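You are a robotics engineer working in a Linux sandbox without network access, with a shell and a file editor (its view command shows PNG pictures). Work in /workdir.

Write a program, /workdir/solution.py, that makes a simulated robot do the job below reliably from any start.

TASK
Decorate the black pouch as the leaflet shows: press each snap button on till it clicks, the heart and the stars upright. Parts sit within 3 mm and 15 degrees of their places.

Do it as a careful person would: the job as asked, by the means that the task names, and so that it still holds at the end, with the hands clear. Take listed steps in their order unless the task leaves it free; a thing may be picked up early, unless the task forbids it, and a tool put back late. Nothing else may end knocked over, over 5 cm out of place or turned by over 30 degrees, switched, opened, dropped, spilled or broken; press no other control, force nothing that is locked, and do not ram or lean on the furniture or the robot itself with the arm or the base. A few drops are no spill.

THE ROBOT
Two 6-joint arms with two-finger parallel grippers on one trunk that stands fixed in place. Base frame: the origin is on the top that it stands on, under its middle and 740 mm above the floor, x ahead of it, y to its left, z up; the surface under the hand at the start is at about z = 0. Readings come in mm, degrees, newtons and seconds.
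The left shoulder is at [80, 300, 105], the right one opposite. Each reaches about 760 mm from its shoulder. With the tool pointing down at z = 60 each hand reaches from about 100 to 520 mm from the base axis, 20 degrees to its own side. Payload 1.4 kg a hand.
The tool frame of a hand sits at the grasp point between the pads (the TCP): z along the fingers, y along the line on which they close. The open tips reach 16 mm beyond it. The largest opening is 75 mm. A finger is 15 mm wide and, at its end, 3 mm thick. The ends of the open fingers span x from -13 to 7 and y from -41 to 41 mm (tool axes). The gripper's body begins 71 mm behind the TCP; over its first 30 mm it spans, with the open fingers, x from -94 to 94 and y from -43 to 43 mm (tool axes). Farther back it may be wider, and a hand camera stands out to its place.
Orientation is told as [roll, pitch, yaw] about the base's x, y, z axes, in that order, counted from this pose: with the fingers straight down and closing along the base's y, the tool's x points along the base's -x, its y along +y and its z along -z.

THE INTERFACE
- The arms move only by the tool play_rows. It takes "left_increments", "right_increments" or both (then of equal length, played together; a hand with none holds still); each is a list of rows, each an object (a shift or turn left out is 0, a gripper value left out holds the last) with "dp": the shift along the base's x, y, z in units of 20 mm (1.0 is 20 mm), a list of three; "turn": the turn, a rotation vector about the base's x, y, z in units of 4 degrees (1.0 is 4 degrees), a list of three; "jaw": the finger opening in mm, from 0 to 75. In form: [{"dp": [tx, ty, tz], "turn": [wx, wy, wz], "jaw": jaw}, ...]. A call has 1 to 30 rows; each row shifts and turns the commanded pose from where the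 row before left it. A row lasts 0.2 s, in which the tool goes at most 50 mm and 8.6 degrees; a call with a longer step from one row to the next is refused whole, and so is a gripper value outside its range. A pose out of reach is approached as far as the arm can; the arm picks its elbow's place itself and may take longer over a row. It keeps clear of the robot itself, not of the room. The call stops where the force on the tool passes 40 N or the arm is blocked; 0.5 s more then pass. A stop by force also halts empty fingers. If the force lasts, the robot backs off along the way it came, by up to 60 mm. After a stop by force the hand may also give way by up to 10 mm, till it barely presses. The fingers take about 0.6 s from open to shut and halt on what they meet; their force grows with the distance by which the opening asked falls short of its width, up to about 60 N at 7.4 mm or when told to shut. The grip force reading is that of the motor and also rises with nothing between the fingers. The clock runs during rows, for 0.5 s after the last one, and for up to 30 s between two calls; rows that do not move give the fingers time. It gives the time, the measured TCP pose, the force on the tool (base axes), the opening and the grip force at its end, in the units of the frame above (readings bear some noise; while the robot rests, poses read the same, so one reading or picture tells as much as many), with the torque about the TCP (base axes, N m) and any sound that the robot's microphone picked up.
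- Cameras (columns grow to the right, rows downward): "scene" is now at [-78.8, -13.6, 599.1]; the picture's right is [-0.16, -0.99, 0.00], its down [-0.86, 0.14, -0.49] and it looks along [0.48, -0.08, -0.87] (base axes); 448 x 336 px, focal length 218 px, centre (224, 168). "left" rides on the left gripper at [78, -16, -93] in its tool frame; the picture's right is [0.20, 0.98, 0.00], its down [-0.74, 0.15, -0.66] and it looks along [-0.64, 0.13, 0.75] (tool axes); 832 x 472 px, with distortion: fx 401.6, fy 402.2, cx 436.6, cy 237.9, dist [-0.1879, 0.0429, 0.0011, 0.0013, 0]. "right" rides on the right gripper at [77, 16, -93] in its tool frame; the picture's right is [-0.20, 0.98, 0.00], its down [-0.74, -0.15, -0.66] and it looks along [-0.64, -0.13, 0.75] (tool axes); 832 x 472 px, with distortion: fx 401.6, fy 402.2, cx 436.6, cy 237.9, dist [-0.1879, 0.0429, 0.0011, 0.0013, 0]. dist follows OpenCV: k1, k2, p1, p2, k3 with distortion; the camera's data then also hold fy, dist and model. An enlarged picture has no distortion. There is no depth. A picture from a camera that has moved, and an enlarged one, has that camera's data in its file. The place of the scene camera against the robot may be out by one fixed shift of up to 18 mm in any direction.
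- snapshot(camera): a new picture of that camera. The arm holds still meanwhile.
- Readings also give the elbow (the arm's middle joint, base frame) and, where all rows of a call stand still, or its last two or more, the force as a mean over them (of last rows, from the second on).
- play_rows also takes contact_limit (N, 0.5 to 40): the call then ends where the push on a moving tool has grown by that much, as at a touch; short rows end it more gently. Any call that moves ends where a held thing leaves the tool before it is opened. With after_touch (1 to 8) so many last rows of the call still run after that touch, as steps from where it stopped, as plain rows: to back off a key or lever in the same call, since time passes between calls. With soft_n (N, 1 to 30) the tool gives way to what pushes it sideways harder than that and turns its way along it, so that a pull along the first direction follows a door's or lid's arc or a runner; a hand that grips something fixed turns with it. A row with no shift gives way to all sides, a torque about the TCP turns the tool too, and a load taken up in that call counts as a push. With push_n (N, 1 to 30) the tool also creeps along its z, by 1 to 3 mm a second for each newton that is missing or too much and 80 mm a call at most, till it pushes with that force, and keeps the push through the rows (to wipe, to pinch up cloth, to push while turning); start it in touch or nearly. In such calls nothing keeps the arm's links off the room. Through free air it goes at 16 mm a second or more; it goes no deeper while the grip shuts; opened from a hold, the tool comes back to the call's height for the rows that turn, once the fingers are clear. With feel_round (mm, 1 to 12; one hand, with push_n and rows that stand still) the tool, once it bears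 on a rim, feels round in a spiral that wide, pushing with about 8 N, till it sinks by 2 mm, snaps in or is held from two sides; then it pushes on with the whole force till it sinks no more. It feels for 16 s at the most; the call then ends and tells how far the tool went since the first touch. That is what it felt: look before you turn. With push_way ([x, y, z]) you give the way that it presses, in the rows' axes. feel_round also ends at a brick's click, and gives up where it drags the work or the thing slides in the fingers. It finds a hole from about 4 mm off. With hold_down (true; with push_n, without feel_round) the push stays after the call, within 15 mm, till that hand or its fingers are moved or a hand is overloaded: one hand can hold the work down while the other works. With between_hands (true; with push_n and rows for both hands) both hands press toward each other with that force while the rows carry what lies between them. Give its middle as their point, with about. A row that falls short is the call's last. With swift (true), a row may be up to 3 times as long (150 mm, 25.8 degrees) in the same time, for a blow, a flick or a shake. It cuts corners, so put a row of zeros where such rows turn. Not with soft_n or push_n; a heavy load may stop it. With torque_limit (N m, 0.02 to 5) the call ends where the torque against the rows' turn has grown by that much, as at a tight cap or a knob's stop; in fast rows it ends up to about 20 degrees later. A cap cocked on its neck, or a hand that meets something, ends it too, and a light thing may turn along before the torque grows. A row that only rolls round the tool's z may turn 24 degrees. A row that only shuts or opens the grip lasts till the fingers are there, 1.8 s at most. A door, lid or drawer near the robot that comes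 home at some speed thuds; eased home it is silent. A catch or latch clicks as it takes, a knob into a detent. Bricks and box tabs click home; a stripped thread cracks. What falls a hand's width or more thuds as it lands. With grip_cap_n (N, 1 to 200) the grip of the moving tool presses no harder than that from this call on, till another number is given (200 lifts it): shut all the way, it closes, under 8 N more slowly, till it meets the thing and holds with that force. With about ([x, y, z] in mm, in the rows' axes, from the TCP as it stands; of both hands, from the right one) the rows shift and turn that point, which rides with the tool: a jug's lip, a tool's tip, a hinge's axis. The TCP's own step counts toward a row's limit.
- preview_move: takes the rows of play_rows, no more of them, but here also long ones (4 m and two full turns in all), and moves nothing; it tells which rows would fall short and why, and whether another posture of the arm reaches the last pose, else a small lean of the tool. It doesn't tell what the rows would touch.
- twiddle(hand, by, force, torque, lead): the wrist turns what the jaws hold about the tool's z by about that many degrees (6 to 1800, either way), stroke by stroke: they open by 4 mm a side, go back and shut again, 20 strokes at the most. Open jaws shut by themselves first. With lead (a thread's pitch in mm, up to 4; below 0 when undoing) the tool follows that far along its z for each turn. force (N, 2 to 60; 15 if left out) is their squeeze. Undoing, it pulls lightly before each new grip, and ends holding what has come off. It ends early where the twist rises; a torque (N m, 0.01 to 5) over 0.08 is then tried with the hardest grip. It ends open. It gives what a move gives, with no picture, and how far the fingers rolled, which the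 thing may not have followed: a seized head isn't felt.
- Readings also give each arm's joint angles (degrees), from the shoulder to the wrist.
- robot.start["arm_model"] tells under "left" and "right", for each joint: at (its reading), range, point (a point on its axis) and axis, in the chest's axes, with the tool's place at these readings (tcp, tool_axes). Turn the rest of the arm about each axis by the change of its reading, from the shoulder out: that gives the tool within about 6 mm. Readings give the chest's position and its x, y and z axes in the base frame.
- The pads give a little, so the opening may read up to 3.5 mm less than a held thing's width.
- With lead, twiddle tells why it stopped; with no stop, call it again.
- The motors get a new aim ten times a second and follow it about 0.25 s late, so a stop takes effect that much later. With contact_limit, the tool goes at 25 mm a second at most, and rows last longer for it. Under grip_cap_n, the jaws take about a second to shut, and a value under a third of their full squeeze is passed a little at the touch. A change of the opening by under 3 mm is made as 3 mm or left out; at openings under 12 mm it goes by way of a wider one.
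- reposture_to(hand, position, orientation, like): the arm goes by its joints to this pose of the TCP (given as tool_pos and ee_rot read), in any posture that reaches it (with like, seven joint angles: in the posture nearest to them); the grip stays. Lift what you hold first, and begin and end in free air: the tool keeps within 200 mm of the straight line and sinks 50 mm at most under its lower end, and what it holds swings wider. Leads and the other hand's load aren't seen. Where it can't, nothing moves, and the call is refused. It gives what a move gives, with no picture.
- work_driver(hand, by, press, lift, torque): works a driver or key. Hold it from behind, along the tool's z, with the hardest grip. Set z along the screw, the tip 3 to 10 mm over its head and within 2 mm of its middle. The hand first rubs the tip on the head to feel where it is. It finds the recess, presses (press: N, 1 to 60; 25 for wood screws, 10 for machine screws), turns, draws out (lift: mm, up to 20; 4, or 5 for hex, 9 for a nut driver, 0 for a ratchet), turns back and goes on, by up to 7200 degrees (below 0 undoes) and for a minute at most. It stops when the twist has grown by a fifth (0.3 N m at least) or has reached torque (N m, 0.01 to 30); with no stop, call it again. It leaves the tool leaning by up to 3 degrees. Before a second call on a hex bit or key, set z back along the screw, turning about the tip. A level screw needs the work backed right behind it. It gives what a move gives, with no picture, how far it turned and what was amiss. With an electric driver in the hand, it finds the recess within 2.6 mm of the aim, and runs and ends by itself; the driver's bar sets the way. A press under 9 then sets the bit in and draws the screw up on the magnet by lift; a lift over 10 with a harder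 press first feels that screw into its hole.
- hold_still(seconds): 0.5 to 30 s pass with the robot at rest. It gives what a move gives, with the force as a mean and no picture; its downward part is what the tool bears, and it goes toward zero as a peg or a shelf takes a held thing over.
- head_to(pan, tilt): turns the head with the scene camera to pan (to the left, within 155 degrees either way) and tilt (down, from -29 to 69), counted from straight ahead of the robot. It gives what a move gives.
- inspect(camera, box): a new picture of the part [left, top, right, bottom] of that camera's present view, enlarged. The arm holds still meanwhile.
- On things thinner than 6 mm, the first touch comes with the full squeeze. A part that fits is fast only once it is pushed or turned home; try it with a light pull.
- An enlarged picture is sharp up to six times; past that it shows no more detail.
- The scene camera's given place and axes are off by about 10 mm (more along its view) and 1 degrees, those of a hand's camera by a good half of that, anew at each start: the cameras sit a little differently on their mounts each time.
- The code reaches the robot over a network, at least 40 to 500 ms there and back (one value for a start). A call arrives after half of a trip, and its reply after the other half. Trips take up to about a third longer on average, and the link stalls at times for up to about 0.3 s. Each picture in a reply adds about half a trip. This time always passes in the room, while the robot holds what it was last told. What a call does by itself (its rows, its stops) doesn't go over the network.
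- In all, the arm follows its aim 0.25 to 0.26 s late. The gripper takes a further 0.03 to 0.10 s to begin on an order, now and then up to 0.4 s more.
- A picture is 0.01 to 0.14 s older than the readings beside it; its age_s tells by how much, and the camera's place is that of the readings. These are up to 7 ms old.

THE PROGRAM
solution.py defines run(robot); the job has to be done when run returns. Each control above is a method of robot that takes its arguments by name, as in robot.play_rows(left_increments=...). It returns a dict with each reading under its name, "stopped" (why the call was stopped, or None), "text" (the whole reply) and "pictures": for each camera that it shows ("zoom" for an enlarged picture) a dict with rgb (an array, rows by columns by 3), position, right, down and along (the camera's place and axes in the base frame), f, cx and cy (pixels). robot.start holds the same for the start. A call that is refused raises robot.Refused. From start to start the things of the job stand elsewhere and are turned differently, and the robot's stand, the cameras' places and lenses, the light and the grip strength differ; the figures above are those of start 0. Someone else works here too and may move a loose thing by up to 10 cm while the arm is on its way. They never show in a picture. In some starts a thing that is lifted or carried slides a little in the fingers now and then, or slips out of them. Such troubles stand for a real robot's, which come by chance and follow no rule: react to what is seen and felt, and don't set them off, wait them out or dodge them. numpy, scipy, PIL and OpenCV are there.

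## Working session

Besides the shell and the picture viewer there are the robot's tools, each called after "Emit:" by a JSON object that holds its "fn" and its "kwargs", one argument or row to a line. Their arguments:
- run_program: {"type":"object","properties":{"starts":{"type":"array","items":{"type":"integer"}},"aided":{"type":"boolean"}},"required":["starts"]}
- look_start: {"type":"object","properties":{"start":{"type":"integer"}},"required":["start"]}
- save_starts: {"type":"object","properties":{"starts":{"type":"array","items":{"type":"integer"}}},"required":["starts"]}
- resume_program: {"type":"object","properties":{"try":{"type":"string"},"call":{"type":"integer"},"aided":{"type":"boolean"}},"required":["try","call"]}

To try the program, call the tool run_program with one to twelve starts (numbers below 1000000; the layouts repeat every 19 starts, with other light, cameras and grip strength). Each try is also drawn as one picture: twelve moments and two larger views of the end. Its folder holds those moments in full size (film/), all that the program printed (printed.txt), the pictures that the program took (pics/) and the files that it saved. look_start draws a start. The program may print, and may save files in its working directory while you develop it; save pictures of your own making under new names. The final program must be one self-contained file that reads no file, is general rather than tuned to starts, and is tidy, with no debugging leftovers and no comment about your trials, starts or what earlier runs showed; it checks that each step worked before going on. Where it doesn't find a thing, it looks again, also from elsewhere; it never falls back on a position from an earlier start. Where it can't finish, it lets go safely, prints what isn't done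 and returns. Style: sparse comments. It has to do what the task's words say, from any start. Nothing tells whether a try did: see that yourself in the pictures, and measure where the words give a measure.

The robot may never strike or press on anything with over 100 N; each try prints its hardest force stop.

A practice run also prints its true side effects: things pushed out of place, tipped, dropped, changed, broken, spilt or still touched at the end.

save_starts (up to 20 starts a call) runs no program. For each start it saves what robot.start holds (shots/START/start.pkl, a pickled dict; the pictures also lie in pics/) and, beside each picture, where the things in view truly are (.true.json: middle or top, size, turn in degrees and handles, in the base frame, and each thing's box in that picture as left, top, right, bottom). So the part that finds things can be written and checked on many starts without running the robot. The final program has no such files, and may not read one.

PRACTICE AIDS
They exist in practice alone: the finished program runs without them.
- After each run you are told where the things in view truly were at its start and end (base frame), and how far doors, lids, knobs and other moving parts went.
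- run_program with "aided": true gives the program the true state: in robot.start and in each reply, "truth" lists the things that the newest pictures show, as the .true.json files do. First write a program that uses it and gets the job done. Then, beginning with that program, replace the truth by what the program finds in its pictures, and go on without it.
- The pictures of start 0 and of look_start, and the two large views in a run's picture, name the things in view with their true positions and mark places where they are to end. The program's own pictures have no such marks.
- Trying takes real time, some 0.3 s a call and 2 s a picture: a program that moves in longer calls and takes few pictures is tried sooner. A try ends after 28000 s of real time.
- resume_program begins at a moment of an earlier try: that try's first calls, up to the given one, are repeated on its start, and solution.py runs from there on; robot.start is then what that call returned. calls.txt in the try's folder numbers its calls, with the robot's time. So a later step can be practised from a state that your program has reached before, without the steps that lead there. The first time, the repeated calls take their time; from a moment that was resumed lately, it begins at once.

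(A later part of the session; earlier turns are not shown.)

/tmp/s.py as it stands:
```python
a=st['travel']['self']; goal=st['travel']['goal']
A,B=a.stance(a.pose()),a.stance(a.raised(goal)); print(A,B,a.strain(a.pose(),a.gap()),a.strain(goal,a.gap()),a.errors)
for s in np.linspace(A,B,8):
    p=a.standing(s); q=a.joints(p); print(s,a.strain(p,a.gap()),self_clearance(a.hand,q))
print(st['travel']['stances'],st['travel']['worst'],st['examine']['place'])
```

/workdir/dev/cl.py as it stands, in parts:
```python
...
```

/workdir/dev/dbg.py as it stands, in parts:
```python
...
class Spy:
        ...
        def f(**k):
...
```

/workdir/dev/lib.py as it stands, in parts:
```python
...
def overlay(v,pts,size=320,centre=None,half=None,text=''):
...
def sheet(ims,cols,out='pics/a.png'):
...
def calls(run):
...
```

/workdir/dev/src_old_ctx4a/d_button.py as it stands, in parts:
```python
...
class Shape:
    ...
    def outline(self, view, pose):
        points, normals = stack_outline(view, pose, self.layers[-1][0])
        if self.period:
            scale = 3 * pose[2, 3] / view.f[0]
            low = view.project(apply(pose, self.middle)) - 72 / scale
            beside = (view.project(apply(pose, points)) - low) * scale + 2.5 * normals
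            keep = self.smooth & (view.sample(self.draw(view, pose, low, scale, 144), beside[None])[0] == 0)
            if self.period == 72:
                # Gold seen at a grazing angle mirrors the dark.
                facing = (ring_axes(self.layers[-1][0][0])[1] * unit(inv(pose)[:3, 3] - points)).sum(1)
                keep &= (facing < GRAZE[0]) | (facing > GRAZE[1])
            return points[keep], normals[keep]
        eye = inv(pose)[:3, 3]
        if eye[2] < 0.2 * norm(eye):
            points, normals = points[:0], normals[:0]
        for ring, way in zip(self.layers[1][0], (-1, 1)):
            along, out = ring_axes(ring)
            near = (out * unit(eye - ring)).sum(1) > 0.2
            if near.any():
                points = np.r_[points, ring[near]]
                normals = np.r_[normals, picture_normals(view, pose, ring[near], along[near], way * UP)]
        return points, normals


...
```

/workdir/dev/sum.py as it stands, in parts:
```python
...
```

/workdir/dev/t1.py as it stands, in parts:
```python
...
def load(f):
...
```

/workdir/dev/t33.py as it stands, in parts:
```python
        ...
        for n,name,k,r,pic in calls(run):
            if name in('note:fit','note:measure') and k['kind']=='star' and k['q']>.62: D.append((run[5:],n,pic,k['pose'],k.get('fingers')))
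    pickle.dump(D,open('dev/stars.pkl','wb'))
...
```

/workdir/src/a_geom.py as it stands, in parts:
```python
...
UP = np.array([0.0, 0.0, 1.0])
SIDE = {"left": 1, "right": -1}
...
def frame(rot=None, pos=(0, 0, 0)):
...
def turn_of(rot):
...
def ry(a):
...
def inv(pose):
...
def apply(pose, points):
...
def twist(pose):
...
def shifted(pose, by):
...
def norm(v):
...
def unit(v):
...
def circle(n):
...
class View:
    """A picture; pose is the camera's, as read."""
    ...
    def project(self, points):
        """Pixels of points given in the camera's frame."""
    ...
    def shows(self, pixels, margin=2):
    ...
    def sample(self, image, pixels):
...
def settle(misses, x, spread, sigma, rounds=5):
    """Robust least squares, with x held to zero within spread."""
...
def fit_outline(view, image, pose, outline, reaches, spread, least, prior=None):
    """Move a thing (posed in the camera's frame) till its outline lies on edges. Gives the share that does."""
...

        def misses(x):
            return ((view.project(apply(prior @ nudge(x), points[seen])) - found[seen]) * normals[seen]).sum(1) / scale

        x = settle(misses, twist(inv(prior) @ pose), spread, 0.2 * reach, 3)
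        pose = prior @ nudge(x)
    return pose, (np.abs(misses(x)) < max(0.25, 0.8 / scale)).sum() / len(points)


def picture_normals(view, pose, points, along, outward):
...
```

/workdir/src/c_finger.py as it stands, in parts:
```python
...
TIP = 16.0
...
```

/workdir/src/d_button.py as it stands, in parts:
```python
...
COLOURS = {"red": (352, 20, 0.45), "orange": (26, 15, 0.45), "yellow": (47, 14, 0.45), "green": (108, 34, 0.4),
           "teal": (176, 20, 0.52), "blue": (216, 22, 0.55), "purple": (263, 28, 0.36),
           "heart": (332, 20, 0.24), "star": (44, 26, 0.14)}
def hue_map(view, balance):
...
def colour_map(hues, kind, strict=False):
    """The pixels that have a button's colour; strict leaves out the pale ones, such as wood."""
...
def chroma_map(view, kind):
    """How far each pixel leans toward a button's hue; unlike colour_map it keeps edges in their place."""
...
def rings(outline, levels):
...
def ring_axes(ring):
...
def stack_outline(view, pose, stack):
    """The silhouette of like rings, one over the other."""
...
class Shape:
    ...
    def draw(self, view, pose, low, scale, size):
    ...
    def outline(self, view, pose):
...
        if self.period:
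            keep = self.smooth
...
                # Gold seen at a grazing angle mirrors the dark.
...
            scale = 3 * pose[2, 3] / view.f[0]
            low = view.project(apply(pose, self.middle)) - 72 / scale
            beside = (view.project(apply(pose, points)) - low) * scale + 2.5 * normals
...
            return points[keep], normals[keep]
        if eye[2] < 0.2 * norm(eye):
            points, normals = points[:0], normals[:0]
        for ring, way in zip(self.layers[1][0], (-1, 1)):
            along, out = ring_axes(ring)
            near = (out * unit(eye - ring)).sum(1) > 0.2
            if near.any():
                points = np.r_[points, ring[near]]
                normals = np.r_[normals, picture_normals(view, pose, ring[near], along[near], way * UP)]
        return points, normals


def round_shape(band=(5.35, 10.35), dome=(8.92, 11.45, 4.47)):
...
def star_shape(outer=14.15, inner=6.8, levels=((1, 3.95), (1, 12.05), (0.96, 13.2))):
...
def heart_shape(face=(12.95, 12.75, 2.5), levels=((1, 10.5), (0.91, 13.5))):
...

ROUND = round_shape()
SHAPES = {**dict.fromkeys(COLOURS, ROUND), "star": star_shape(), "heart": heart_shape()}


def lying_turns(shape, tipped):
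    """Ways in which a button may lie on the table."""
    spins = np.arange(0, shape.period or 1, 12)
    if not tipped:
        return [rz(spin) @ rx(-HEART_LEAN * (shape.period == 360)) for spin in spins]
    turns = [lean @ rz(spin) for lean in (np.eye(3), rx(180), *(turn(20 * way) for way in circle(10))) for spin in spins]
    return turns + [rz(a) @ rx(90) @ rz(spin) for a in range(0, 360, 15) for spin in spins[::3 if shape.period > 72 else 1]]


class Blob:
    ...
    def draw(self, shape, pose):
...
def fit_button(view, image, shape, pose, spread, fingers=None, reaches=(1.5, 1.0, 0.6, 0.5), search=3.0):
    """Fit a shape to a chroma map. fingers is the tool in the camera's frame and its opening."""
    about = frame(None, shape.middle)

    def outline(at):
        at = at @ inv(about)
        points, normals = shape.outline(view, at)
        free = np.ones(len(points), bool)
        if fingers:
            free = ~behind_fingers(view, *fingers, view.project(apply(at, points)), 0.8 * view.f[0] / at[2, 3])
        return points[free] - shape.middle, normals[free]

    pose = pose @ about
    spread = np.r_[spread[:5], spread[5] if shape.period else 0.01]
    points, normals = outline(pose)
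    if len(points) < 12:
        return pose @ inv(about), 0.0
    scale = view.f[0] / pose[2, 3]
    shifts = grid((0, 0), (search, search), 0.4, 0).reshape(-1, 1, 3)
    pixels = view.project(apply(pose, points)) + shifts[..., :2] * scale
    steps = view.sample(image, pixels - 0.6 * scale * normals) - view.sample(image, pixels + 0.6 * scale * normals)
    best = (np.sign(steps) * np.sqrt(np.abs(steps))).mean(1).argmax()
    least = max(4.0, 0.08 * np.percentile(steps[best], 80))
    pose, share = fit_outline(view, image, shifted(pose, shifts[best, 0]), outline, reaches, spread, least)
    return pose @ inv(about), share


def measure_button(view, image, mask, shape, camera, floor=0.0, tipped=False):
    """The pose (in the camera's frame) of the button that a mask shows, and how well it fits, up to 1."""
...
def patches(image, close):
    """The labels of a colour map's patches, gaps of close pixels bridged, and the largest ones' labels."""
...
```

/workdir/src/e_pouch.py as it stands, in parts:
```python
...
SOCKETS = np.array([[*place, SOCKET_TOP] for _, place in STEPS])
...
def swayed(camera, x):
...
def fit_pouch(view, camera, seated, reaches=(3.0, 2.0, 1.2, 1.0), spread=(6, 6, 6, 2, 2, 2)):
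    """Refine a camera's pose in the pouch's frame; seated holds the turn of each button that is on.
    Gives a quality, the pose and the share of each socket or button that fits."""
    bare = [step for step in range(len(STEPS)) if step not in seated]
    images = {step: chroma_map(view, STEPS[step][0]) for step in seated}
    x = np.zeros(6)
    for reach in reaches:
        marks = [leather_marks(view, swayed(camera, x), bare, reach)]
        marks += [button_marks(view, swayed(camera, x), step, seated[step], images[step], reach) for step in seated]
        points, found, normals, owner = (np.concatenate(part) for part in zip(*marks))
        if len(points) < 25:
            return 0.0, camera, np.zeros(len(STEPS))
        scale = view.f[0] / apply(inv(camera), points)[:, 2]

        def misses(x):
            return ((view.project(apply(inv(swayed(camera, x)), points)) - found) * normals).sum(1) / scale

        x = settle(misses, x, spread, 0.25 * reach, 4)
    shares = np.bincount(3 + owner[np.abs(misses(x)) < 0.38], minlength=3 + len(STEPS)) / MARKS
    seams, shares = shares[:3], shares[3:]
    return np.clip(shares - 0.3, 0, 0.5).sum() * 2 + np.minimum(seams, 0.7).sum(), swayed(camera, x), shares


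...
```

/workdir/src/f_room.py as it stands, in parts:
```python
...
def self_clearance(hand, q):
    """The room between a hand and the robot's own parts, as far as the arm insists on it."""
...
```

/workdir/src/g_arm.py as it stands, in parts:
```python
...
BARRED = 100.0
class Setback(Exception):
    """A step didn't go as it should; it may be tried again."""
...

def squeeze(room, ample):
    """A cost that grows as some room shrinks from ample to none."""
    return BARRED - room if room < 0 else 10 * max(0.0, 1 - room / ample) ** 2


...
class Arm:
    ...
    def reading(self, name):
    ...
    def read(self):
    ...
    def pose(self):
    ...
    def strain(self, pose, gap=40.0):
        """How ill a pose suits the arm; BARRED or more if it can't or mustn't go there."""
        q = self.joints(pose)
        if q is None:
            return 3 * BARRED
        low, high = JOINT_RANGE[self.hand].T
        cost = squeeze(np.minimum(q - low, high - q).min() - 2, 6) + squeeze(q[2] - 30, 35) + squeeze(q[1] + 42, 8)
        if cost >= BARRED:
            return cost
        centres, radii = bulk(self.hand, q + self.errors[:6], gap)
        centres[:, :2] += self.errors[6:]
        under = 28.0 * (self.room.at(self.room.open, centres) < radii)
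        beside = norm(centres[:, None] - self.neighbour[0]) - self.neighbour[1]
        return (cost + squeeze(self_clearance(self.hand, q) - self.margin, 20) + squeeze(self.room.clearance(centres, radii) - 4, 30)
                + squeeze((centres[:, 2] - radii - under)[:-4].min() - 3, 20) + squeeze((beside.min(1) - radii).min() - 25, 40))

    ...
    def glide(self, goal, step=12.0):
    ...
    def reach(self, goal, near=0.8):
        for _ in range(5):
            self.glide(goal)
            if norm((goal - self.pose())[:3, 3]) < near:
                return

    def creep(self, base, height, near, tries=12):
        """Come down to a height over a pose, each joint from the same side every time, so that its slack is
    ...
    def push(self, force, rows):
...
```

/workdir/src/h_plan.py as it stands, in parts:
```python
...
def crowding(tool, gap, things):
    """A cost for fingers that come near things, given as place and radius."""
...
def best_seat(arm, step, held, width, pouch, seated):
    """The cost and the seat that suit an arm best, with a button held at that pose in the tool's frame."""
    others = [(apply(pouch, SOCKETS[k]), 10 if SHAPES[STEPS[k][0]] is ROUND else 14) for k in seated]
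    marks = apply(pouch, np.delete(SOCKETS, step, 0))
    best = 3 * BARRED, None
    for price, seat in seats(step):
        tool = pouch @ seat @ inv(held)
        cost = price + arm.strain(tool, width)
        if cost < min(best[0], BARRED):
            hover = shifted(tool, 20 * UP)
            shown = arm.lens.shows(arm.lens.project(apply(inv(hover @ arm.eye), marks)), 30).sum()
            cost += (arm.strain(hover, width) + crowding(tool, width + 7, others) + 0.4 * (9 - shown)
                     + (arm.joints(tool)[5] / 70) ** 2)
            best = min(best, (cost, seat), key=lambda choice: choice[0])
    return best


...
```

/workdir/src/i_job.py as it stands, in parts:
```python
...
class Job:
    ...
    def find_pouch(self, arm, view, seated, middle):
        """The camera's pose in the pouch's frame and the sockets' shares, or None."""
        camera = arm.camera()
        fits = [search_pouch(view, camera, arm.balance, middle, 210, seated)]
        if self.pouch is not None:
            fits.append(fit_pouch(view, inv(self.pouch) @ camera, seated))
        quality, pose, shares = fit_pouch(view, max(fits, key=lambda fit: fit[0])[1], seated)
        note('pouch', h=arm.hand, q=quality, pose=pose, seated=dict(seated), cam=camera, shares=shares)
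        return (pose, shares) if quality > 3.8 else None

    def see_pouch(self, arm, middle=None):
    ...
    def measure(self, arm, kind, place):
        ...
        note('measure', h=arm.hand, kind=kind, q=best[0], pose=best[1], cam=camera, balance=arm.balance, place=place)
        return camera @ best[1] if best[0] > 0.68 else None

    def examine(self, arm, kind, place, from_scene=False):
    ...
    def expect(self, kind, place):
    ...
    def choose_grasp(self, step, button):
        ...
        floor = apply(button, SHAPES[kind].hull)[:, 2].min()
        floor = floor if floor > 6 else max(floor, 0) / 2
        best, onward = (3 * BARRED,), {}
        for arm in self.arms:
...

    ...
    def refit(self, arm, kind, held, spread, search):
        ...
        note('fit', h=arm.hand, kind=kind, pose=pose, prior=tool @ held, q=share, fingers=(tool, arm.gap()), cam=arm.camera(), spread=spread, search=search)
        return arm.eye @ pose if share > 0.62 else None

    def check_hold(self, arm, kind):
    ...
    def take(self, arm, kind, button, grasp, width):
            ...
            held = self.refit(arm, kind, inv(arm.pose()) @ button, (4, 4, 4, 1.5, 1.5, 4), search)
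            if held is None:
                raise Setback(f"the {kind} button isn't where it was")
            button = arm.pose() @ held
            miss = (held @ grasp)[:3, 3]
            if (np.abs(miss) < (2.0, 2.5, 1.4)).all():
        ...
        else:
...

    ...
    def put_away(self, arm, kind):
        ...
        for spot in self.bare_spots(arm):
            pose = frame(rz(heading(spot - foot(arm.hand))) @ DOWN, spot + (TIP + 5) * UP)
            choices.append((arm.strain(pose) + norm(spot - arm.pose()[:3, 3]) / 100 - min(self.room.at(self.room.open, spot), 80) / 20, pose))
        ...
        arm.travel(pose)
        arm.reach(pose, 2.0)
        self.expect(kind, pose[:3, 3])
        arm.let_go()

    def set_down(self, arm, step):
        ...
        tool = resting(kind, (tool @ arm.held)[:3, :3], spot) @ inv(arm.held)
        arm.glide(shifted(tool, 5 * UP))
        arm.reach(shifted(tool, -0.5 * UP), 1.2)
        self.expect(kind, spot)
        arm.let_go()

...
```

```bash
cd /workdir; python - <<'E'
import re
def sub(f,a,b,cnt=1):
    s=open(f).read(); assert s.count(a)>=1,(f,a); assert cnt!=1 or s.count(a)==1,(f,a,s.count(a)); open(f,'w').write(s.replace(a,b))
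D='src/d_button.py'
sub(D,'''        points, normals = stack_outline(view, pose, self.layers[-1][0])
        if self.period:
            scale = 3 * pose[2, 3] / view.f[0]
            low = view.project(apply(pose, self.middle)) - 72 / scale
            beside = (view.project(apply(pose, points)) - low) * scale + 2.5 * normals
            keep = self.smooth & (view.sample(self.draw(view, pose, low, scale, 144), beside[None])[0] == 0)
            if self.period == 72:
                # Gold seen at a grazing angle mirrors the dark.
                facing = (ring_axes(self.layers[-1][0][0])[1] * unit(inv(pose)[:3, 3] - points)).sum(1)
                keep &= (facing < 0) | (facing > 0.3)
            return points[keep], normals[keep]
        eye = inv(pose)[:3, 3]
        if eye[2]''','''        stack, eye = self.layers[-1][0], inv(pose)[:3, 3]
        points, normals = stack_outline(view, pose, stack)
        if self.period:
            keep = self.smooth
            if self is STAR:
                # Gold seen at a grazing angle mirrors the dark.
                facing = (ring_axes(stack[0])[1] * unit(eye - points)).sum(1)
                keep = keep & ((facing < 0) | (facing > 0.3))
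            points, normals = points[keep], normals[keep]
            if self is STAR and abs(unit(eye - self.middle)[2]) < 0.5:
                ridges = rings(stack[0, ::16], [(0.97, z) for z in np.linspace(5, 12, 8)]).reshape(-1, 3)
                points, normals = np.r_[points, ridges], np.r_[normals, picture_normals(view, pose, ridges, UP, ridges * [1, 1, 0])]
            scale = 3 * pose[2, 3] / view.f[0]
            low = view.project(apply(pose, self.middle)) - 72 / scale
            beside = (view.project(apply(pose, points)) - low) * scale + 2.5 * normals
            keep = view.sample(self.draw(view, pose, low, scale, 144), beside[None])[0] == 0
            return points[keep], normals[keep]
        if eye[2]''')
sub(D,'''ROUND = round_shape()
SHAPES = {**dict.fromkeys(COLOURS, ROUND), "star": star_shape(), "heart": heart_shape()}
''','''ROUND, STAR = round_shape(), star_shape()
SHAPES = {**dict.fromkeys(COLOURS, ROUND), "star": STAR, "heart": heart_shape()}


def stud_side(view, pose):
    """A star has the same outline from both sides; gives its pose with the stud where the picture shows it."""
    def colours(at, points):
        return np.log(view.sample(view.rgb, view.project(apply(at, points))[None])[0] + 12)

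    stud = rings(circle(16), [(r, z) for r in (0.8, 1.6, 2.4) for z in (0.5, 1.5, 2.5)]).reshape(-1, 3)
    facing = unit(inv(pose)[:3, 3] - STAR.middle)[2]
    both = pose, pose @ frame(ry(180), (0, 0, 17.15))
    if abs(facing) < 0.3:
        return max(both, key=lambda at: colours(at, stud).mean(1).std())
    near, far = both if facing < 0 else both[::-1]
    middle, face = (np.median(colours(near, points) @ [1, 0, -1]) for points in (stud, circle(24) * 5.8 + 4 * UP))
    return near if middle < 0.45 * face else far
''')
sub(D,"for spin in spins[::3 if shape.period > 72 else 1]]","for spin in spins[::6 if shape is STAR else 3]]")
sub(D,'''    pose, share = fit_outline(view, image, shifted(pose, shifts[best, 0]), outline, reaches, spread, least)
    return pose @ inv(about), share
''','''    pose, share = fit_outline(view, image, shifted(pose, shifts[best, 0]), outline, reaches, spread, least)
    return pose @ inv(about), share
''')
J='src/i_job.py'
sub(J,'''        return camera @ best[1] if best[0] > 0.68 else None
''','''        if best[0] < 0.68:
            return None
        return camera @ (stud_side(view, best[1]) if kind == "star" else best[1])
''')
sub(J,'''        return arm.eye @ pose if share > 0.62 else None
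''','''        if share < 0.62:
            return None
        return arm.eye @ (stud_side(view, pose) if kind == "star" else pose)
''')
sub(J,'''            if held is None:
                raise Setback(f"the {kind} button isn't where it was")
            button = arm.pose() @ held
''','''            if held is None or norm(turn_of(inv(button) @ arm.pose() @ held)) > 25:
                raise Setback(f"the {kind} button doesn't lie as it did")
            button = arm.pose() @ held
''')
sub(J,'''        floor = floor if floor > 6 else max(floor, 0) / 2
''','')
sub(J,'''        arm.glide(shifted(tool, 5 * UP))
        arm.reach(shifted(tool, -0.5 * UP), 1.2)
        self.expect(kind, spot)
''','''        arm.glide(shifted(tool, 9 * UP))
        arm.push(2, 8)
        self.expect(kind, spot)
''')
sub(J,'''spot + (TIP + 5) * UP)''','''spot + (TIP + 20) * UP)''')
sub(J,'''        arm.reach(pose, 2.0)
        self.expect(kind, pose[:3, 3])
''','''        arm.glide(pose)
        arm.push(2, 10)
        self.expect(kind, pose[:3, 3])
''')
A='src/g_arm.py'
sub(A,'''            self.glide(goal)
            if norm((goal - self.pose())[:3, 3]) < near:
''','''            self.glide(goal)
            if self.reading("wrist_force")[2] > 10:
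                raise Setback(f"the {self.hand} hand has met something")
            if norm((goal - self.pose())[:3, 3]) < near:
''')
sub(A,"squeeze(self_clearance(self.hand, q) - self.margin, 20)","squeeze(self_clearance(self.hand, q) - self.margin, 20, 24)")
sub(A,'''def squeeze(room, ample):
    """A cost that grows as some room shrinks from ample to none."""
    return BARRED - room if room < 0 else 10 * max''','''def squeeze(room, ample, most=10):
    """A cost that grows as some room shrinks from ample to none."""
    return BARRED - room if room < 0 else most * max''')
H='src/h_plan.py'
sub(H,'''            shown = arm.lens.shows(arm.lens.project(apply(inv(hover @ arm.eye), marks)), 30).sum()
            cost += (arm.strain(hover, width) + crowding(tool, width + 7, others) + 0.4 * (9 - shown)
''','''            pixels = arm.lens.project(apply(inv(hover @ arm.eye), marks))
            shown = (arm.lens.shows(pixels, 30) & (pixels[:, 1] < 270 + 0.6 * np.abs(pixels[:, 0] - 440))).sum()
            cost += (arm.strain(hover, width) + crowding(tool, width + 7, others) + 0.4 * (9 - shown)
''')
E
grep -n "floor" src/h_plan.py src/i_job.py | head -20; cat dev/t29.py | head -40
```

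```text
src/h_plan.py:27:def grasps(kind, button, floor):
src/h_plan.py:39:            back = max(0.0, (floor + 3.0 - apply(button, tips)[:, 2].min()) / -axes[2, 2])
src/i_job.py:204:    def floor_at(self, place):
src/i_job.py:220:                pose, quality = measure_button(view, image, mask, SHAPES[kind], camera, self.floor_at(place), tipped)
src/i_job.py:321:        floor = apply(button, SHAPES[kind].hull)[:, 2].min()
src/i_job.py:324:            for price, grasp, width, name in grasps(kind, button, floor):
src/i_job.py:331:                if floor < 6:
exec(open('dev/pv.py').read().split("if __name__")[0])
rng=np.random.default_rng(0); V=[]
for run in sys.argv[1:]:
    bal={}
    for n,name,k,r,pic in calls(run):
        if name=='note:measure': bal[k['h']]=k['balance']
        if name=='note:pouch' and len(k['seated'])>=2: V.append((run,n,k,pic,bal.get(k['h'],np.ones(3))))
good=[];bad=[];ims=[]
for run,n,k,pic,bal in V[::2]:
    v=View(pic); seated=k['seated'] if isinstance(k['seated'],dict) else dict.fromkeys(k['seated'],0.)
    a=fit_pouch(v,k['pose'],seated,(4,4,3,2,1.2,1),(12,12,12,4,4,4))
    t=time.time(); b=search_pouch(v,k['cam'],bal,(k['cam']@inv(k['pose']))[:2,3],210,seated); t=time.time()-t
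    best=max(a,b,key=lambda f:f[0]); S=SOCKETS[len(seated)%10]
    def err(p): return norm(apply(inv(p),S)-apply(inv(best[1]),S))
    res=[]
    for i in range(4):
        c=fit_pouch(v,swayed(best[1],rng.normal(0,[4,4,4,1,1,1])),seated); (good if err(c[1])<1 else bad).append(c[0]); res.append('%.1f%s'%(c[0],'' if err(c[1])<1 else '!'))
    print(run[-2:],n,len(seated),'%.1f search %.1f e%.1f %.1fs'%(a[0],b[0],err(b[1]),t),*res)
print(np.sort(good)[:10],np.sort(bad)[-10:],len(good),len(bad))
```

```bash
cd /workdir; cat > dev/ed.py <<'E'
def sub(f,a,b,cnt=1):
    f={'a':'a_geom','c':'c_finger','d':'d_button','e':'e_pouch','f':'f_room','g':'g_arm','h':'h_plan','i':'i_job'}[f]; f='/workdir/src/%s.py'%f
    s=open(f).read(); assert s.count(a)>=1,(f,a); assert cnt!=1 or s.count(a)==1,(f,a,s.count(a)); open(f,'w').write(s.replace(a,b))
E
python - <<'E'
exec(open('dev/ed.py').read())
sub('h','''            pixels = arm.lens.project(apply(inv(hover @ arm.eye), marks))
            shown = (arm.lens.shows(pixels, 30) & (pixels[:, 1] < 270 + 0.6 * np.abs(pixels[:, 0] - 440))).sum()
''','''            ahead, aside, _ = apply(inv(hover), marks).T
            shown = (arm.lens.shows(arm.lens.project(apply(inv(hover @ arm.eye), marks)), 30) & (np.abs(aside) > -1.2 * ahead - 10)).sum()
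''')
sub('e','''    x = np.zeros(6)
    for reach in reaches:
        marks = [leather''','''    x = np.zeros(7)
    for reach in reaches:
        marks = [leather''')
sub('e','''        def misses(x):
            return ((view.project(apply(inv(swayed(camera, x)), points)) - found) * normals).sum(1) / scale

        x = settle(misses, x, spread, 0.25 * reach, 4)
''','''        def misses(x):
            # A blurred picture makes the bright rims wider, by x[6].
            miss = ((view.project(apply(inv(swayed(camera, x)), points)) - found) * normals).sum(1) / scale
            return miss + x[6] * np.isin(owner, bare)

        x = settle(misses, x, (*spread, 0.15), 0.25 * reach, 4)
''')
E
cat > dev/t34.py <<'E'
exec(open('dev/lib.py').read())
from multiprocessing import Pool
def one(run):
    out=[]
    for n,name,k,r,pic in calls(run):
        if name=='note:pouch' and k['q']>3:
            q,p,sh=fit_pouch(View(pic),k['pose'],k['seated'],(1.2,1,1))
            S=SOCKETS[len(k['seated'])%10]; d=apply(inv(p),S)-apply(inv(k['pose']),S)
            out.append((k['h'],k['q'],q,*d))
    return run,out
for run,out in Pool(4).map(one,sorted(glob.glob('runs/021*'))):
    for h in SIDE:
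        a=np.array([o[1:] for o in out if o[0]==h])
        if len(a): print(run[-2:],h[0],len(a),'min',a[:,:2].min(0),'mean',a[:,:2].mean(0),'d',a[:,2:].mean(0),a[:,2:].std(0))
E
nproc; python dev/t34.py
```

```text
2
t1 l 22 min [4.35 4.44] mean [8.16 8.32] d [-0.    0.   -0.01] [0.02 0.01 0.03]
t1 r 22 min [3.38 3.89] mean [7.27 7.47] d [ 0.02  0.01 -0.03] [0.03 0.03 0.14]
10 l 11 min [5.54 6.32] mean [8.33 8.84] d [-0.01 -0.   -0.01] [0.02 0.02 0.02]
10 r 15 min [7.56 8.  ] mean [8.78 8.93] d [-0. -0. -0.] [0.01 0.01 0.01]
17 l 7 min [6.72 6.65] mean [8.62 8.85] d [ 0.    0.01 -0.02] [0.01 0.02 0.02]
17 r 19 min [6.7  7.26] mean [9.64 9.68] d [ 0.   -0.01 -0.  ] [0.02 0.03 0.04]
t2 l 24 min [4.85 5.72] mean [9.12 9.24] d [ 0.    0.01 -0.  ] [0.01 0.02 0.02]
t2 r 3 min [9.71 9.72] mean [10.74 10.7 ] d [ 0.   -0.02  0.02] [0.   0.   0.01]
t3 l 17 min [6.53 6.53] mean [9.41 9.58] d [ 0.    0.01 -0.01] [0.02 0.03 0.03]
t3 r 11 min [6.31 6.41] mean [8.24 8.42] d [ 0. -0. -0.] [0.01 0.01 0.02]
t4 l 24 min [7.   6.84] mean [9.42 9.51] d [ 0.01 -0.    0.01] [0.02 0.02 0.02]
t4 r 3 min [8.78 8.59] mean [9.91 9.84] d [ 0.   -0.06  0.06] [0.   0.01 0.04]
t6 l 3 min [8.91 9.13] mean [ 9.68 10.01] d [ 0.   -0.   -0.02] [0.01 0.01 0.01]
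t7 l 49 min [6.7  6.69] mean [8.69 8.72] d [ 0.   -0.01  0.01] [0.   0.01 0.01]
t7 r 3 min [10.04 10.1 ] mean [10.9  10.92] d [ 0.   -0.01  0.01] [0. 0. 0.]
```

```bash
cd /workdir; python - <<'E'
exec(open('dev/ed.py').read())
sub('i','''        return (pose, shares) if quality > 3.8 else None
''','''        unmoved = self.pouch is not None and norm(twist(inv(self.pouch) @ camera @ inv(pose))) < 6
        return (pose, shares) if quality > (2.8 if unmoved else 3.8) else None
''')
E
cat > dev/t35.py <<'E'
exec(open('dev/lib.py').read())
ims=[]
for n,name,k,r,pic in calls('runs/021_start7'):
    if n>156: break
    if name=='note:measure' and k['kind']=='star' and k['q']>.6:
        v=View(pic); hues=hue_map(v,k['balance']); im=chroma_map(v,'star'); scale=v.f[0]/apply(inv(k['cam']),k['place'])[2]; res=[]
        for strict in (0,1):
            labels,largest=patches(colour_map(hues,'star',strict),2.5*scale)
            for j in largest[:2]:
                if 30<(labels==j).sum()/scale**2<900: res.append(measure_button(v,im,labels==j,STAR,k['cam'],0,True)[::-1])
        q,p=max(res,key=lambda a:a[0]); p=stud_side(v,p); W=k['cam']@p
        print(n,q,W[:3,3],W[:3,2],W[:3,1]); last=W
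    elif name=='note:fit' and k['kind']=='star':
        v=View(pic); prior=inv(k['cam'])@last if n<156 else stud_side(v,k['prior'])
        p,q=fit_button(v,chroma_map(v,'star'),STAR,prior,np.array(k['spread']),k['fingers'],(2.5,2,1.5,1,.6,.5),k['search'])
        p,q=fit_button(v,chroma_map(v,'star'),STAR,p,np.array(k['spread']),k['fingers'],(1,.6,.5),.4); p=stud_side(v,p); W=k['cam']@p
        print(n,'fit',q,W[:3,3],W[:3,2],W[:3,1]); last=W
    else: continue
    pts,_=STAR.outline(v,p); pts=np.r_[pts,circle(8)*2]
    ims.append(overlay(v,apply(p,pts),280,v.project(apply(p,(0,0,8))),24*v.f[0]/p[2,3],text='%d star %.2f'%(n,q)))
sheet(ims,5)
E
python dev/t35.py
```

```text
124 0.8136076770121898 [272.56 290.73  18.82] [ 0.08 -1.   -0.03] [-0.06 -0.04  1.  ]
128 fit 0.8681318681318682 [280.17 291.56  20.25] [ 0.07 -1.   -0.05] [-0.02 -0.05  1.  ]
132 fit 0.6333333333333333 [280.38 290.8   21.98] [ 0.07 -0.99 -0.15] [-0.09 -0.15  0.98]
135 fit 0.7341772151898734 [281.   288.76  22.3 ] [ 0.03 -1.   -0.06] [-0.13 -0.06  0.99]
141 fit 0.9866666666666667 [279.61 272.77  15.96] [-0.07  1.    0.01] [-0.   -0.01  1.  ]
146 0.851594027441485 [273.57 290.36  18.37] [ 0.06 -1.    0.  ] [-0.05  0.    1.  ]
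149 fit 0.7818181818181819 [277.66 292.61  12.15] [ 0.06 -1.   -0.  ] [ 0.01 -0.    1.  ]
153 fit 0.625 [277.97 291.7   11.72] [ 0.06 -1.    0.01] [0.   0.01 1.  ]
156 fit 1.0 [276.92 292.31  24.34] [ 0.07 -1.    0.01] [0.01 0.01 1.  ]
```

View /workdir/pics/a.png

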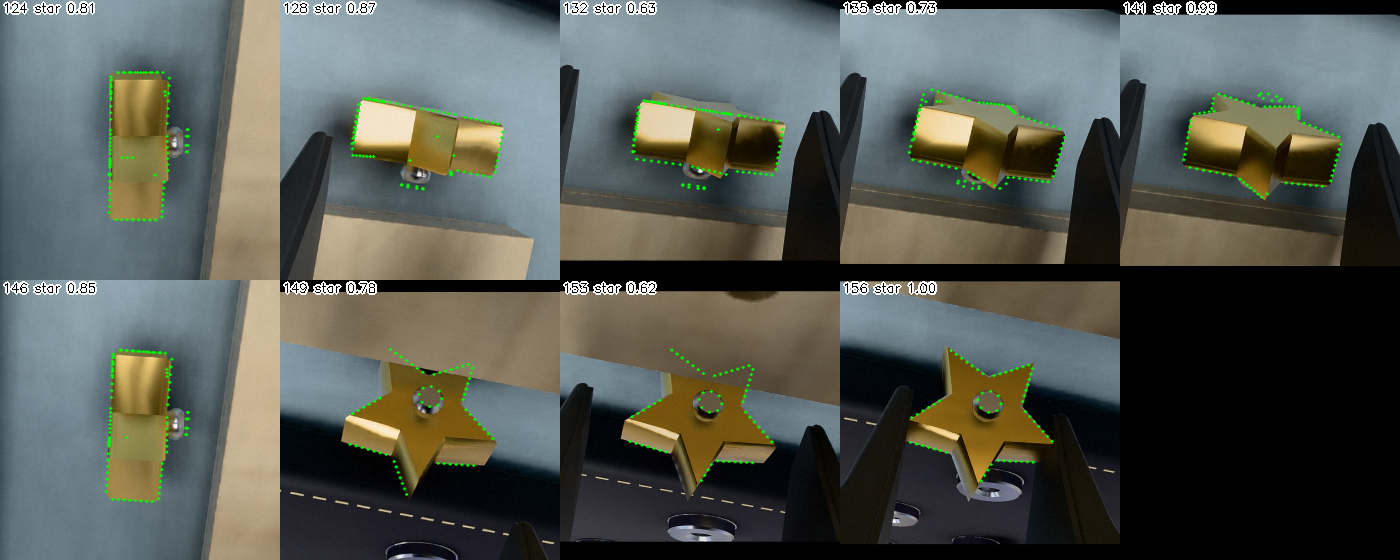

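```bash
cd /workdir; python - <<'E'
exec(open('dev/ed.py').read())
sub('d','''    if abs(facing) < 0.3:
        return max(both, key=lambda at: colours(at, stud).mean(1).std())
    near, far = both if facing < 0 else both[::-1]
    middle, face = (np.median(colours(near, points) @ [1, 0, -1]) for points in (stud, circle(24) * 5.8 + 4 * UP))
    return near if middle < 0.45 * face else far
''','''    near, far = both if facing < 0 else both[::-1]
    middle, face = (np.median(colours(near, points) @ [1, 0, -1]) for points in (stud, circle(24) * 5.8 + 4 * UP))
    if abs(facing) > 0.3 and face > 0.5:
        return near if middle < 0.45 * face else far
    glint, other = (colours(at, stud).mean(1).std() for at in (near, far))
    return near if glint > (other if abs(facing) < 0.3 else 0.22) else far
''')
E
python dev/t35.py; python - <<'E'
exec(open('/workdir/dev/lib.py').read())
print([(run,n) for run,n,pic,pose,fi in pickle.load(open('dev/stars.pkl','rb')) if (stud_side(View(pic),pose) is pose)==(run=='021_start7')])
E
python dev/build.py e12
```

```text
124 0.8136076770121898 [272.56 290.73  18.82] [ 0.08 -1.   -0.03] [-0.06 -0.04  1.  ]
128 fit 0.8681318681318682 [280.17 291.56  20.25] [ 0.07 -1.   -0.05] [-0.02 -0.05  1.  ]
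132 fit 0.6333333333333333 [280.38 290.8   21.98] [ 0.07 -0.99 -0.15] [-0.09 -0.15  0.98]
135 fit 0.7341772151898734 [281.   288.76  22.3 ] [ 0.03 -1.   -0.06] [-0.13 -0.06  0.99]
141 fit 0.9866666666666667 [278.39 289.88  16.2 ] [ 0.07 -1.   -0.01] [-0.   -0.01  1.  ]
146 0.851594027441485 [273.57 290.36  18.37] [ 0.06 -1.    0.  ] [-0.05  0.    1.  ]
149 fit 0.7818181818181819 [277.66 292.61  12.15] [ 0.06 -1.   -0.  ] [ 0.01 -0.    1.  ]
153 fit 0.625 [277.97 291.7   11.72] [ 0.06 -1.    0.01] [0.   0.01 1.  ]
156 fit 1.0 [276.92 292.31  24.34] [ 0.07 -1.    0.01] [0.01 0.01 1.  ]
[]
undefined place in top
1998 lines
```

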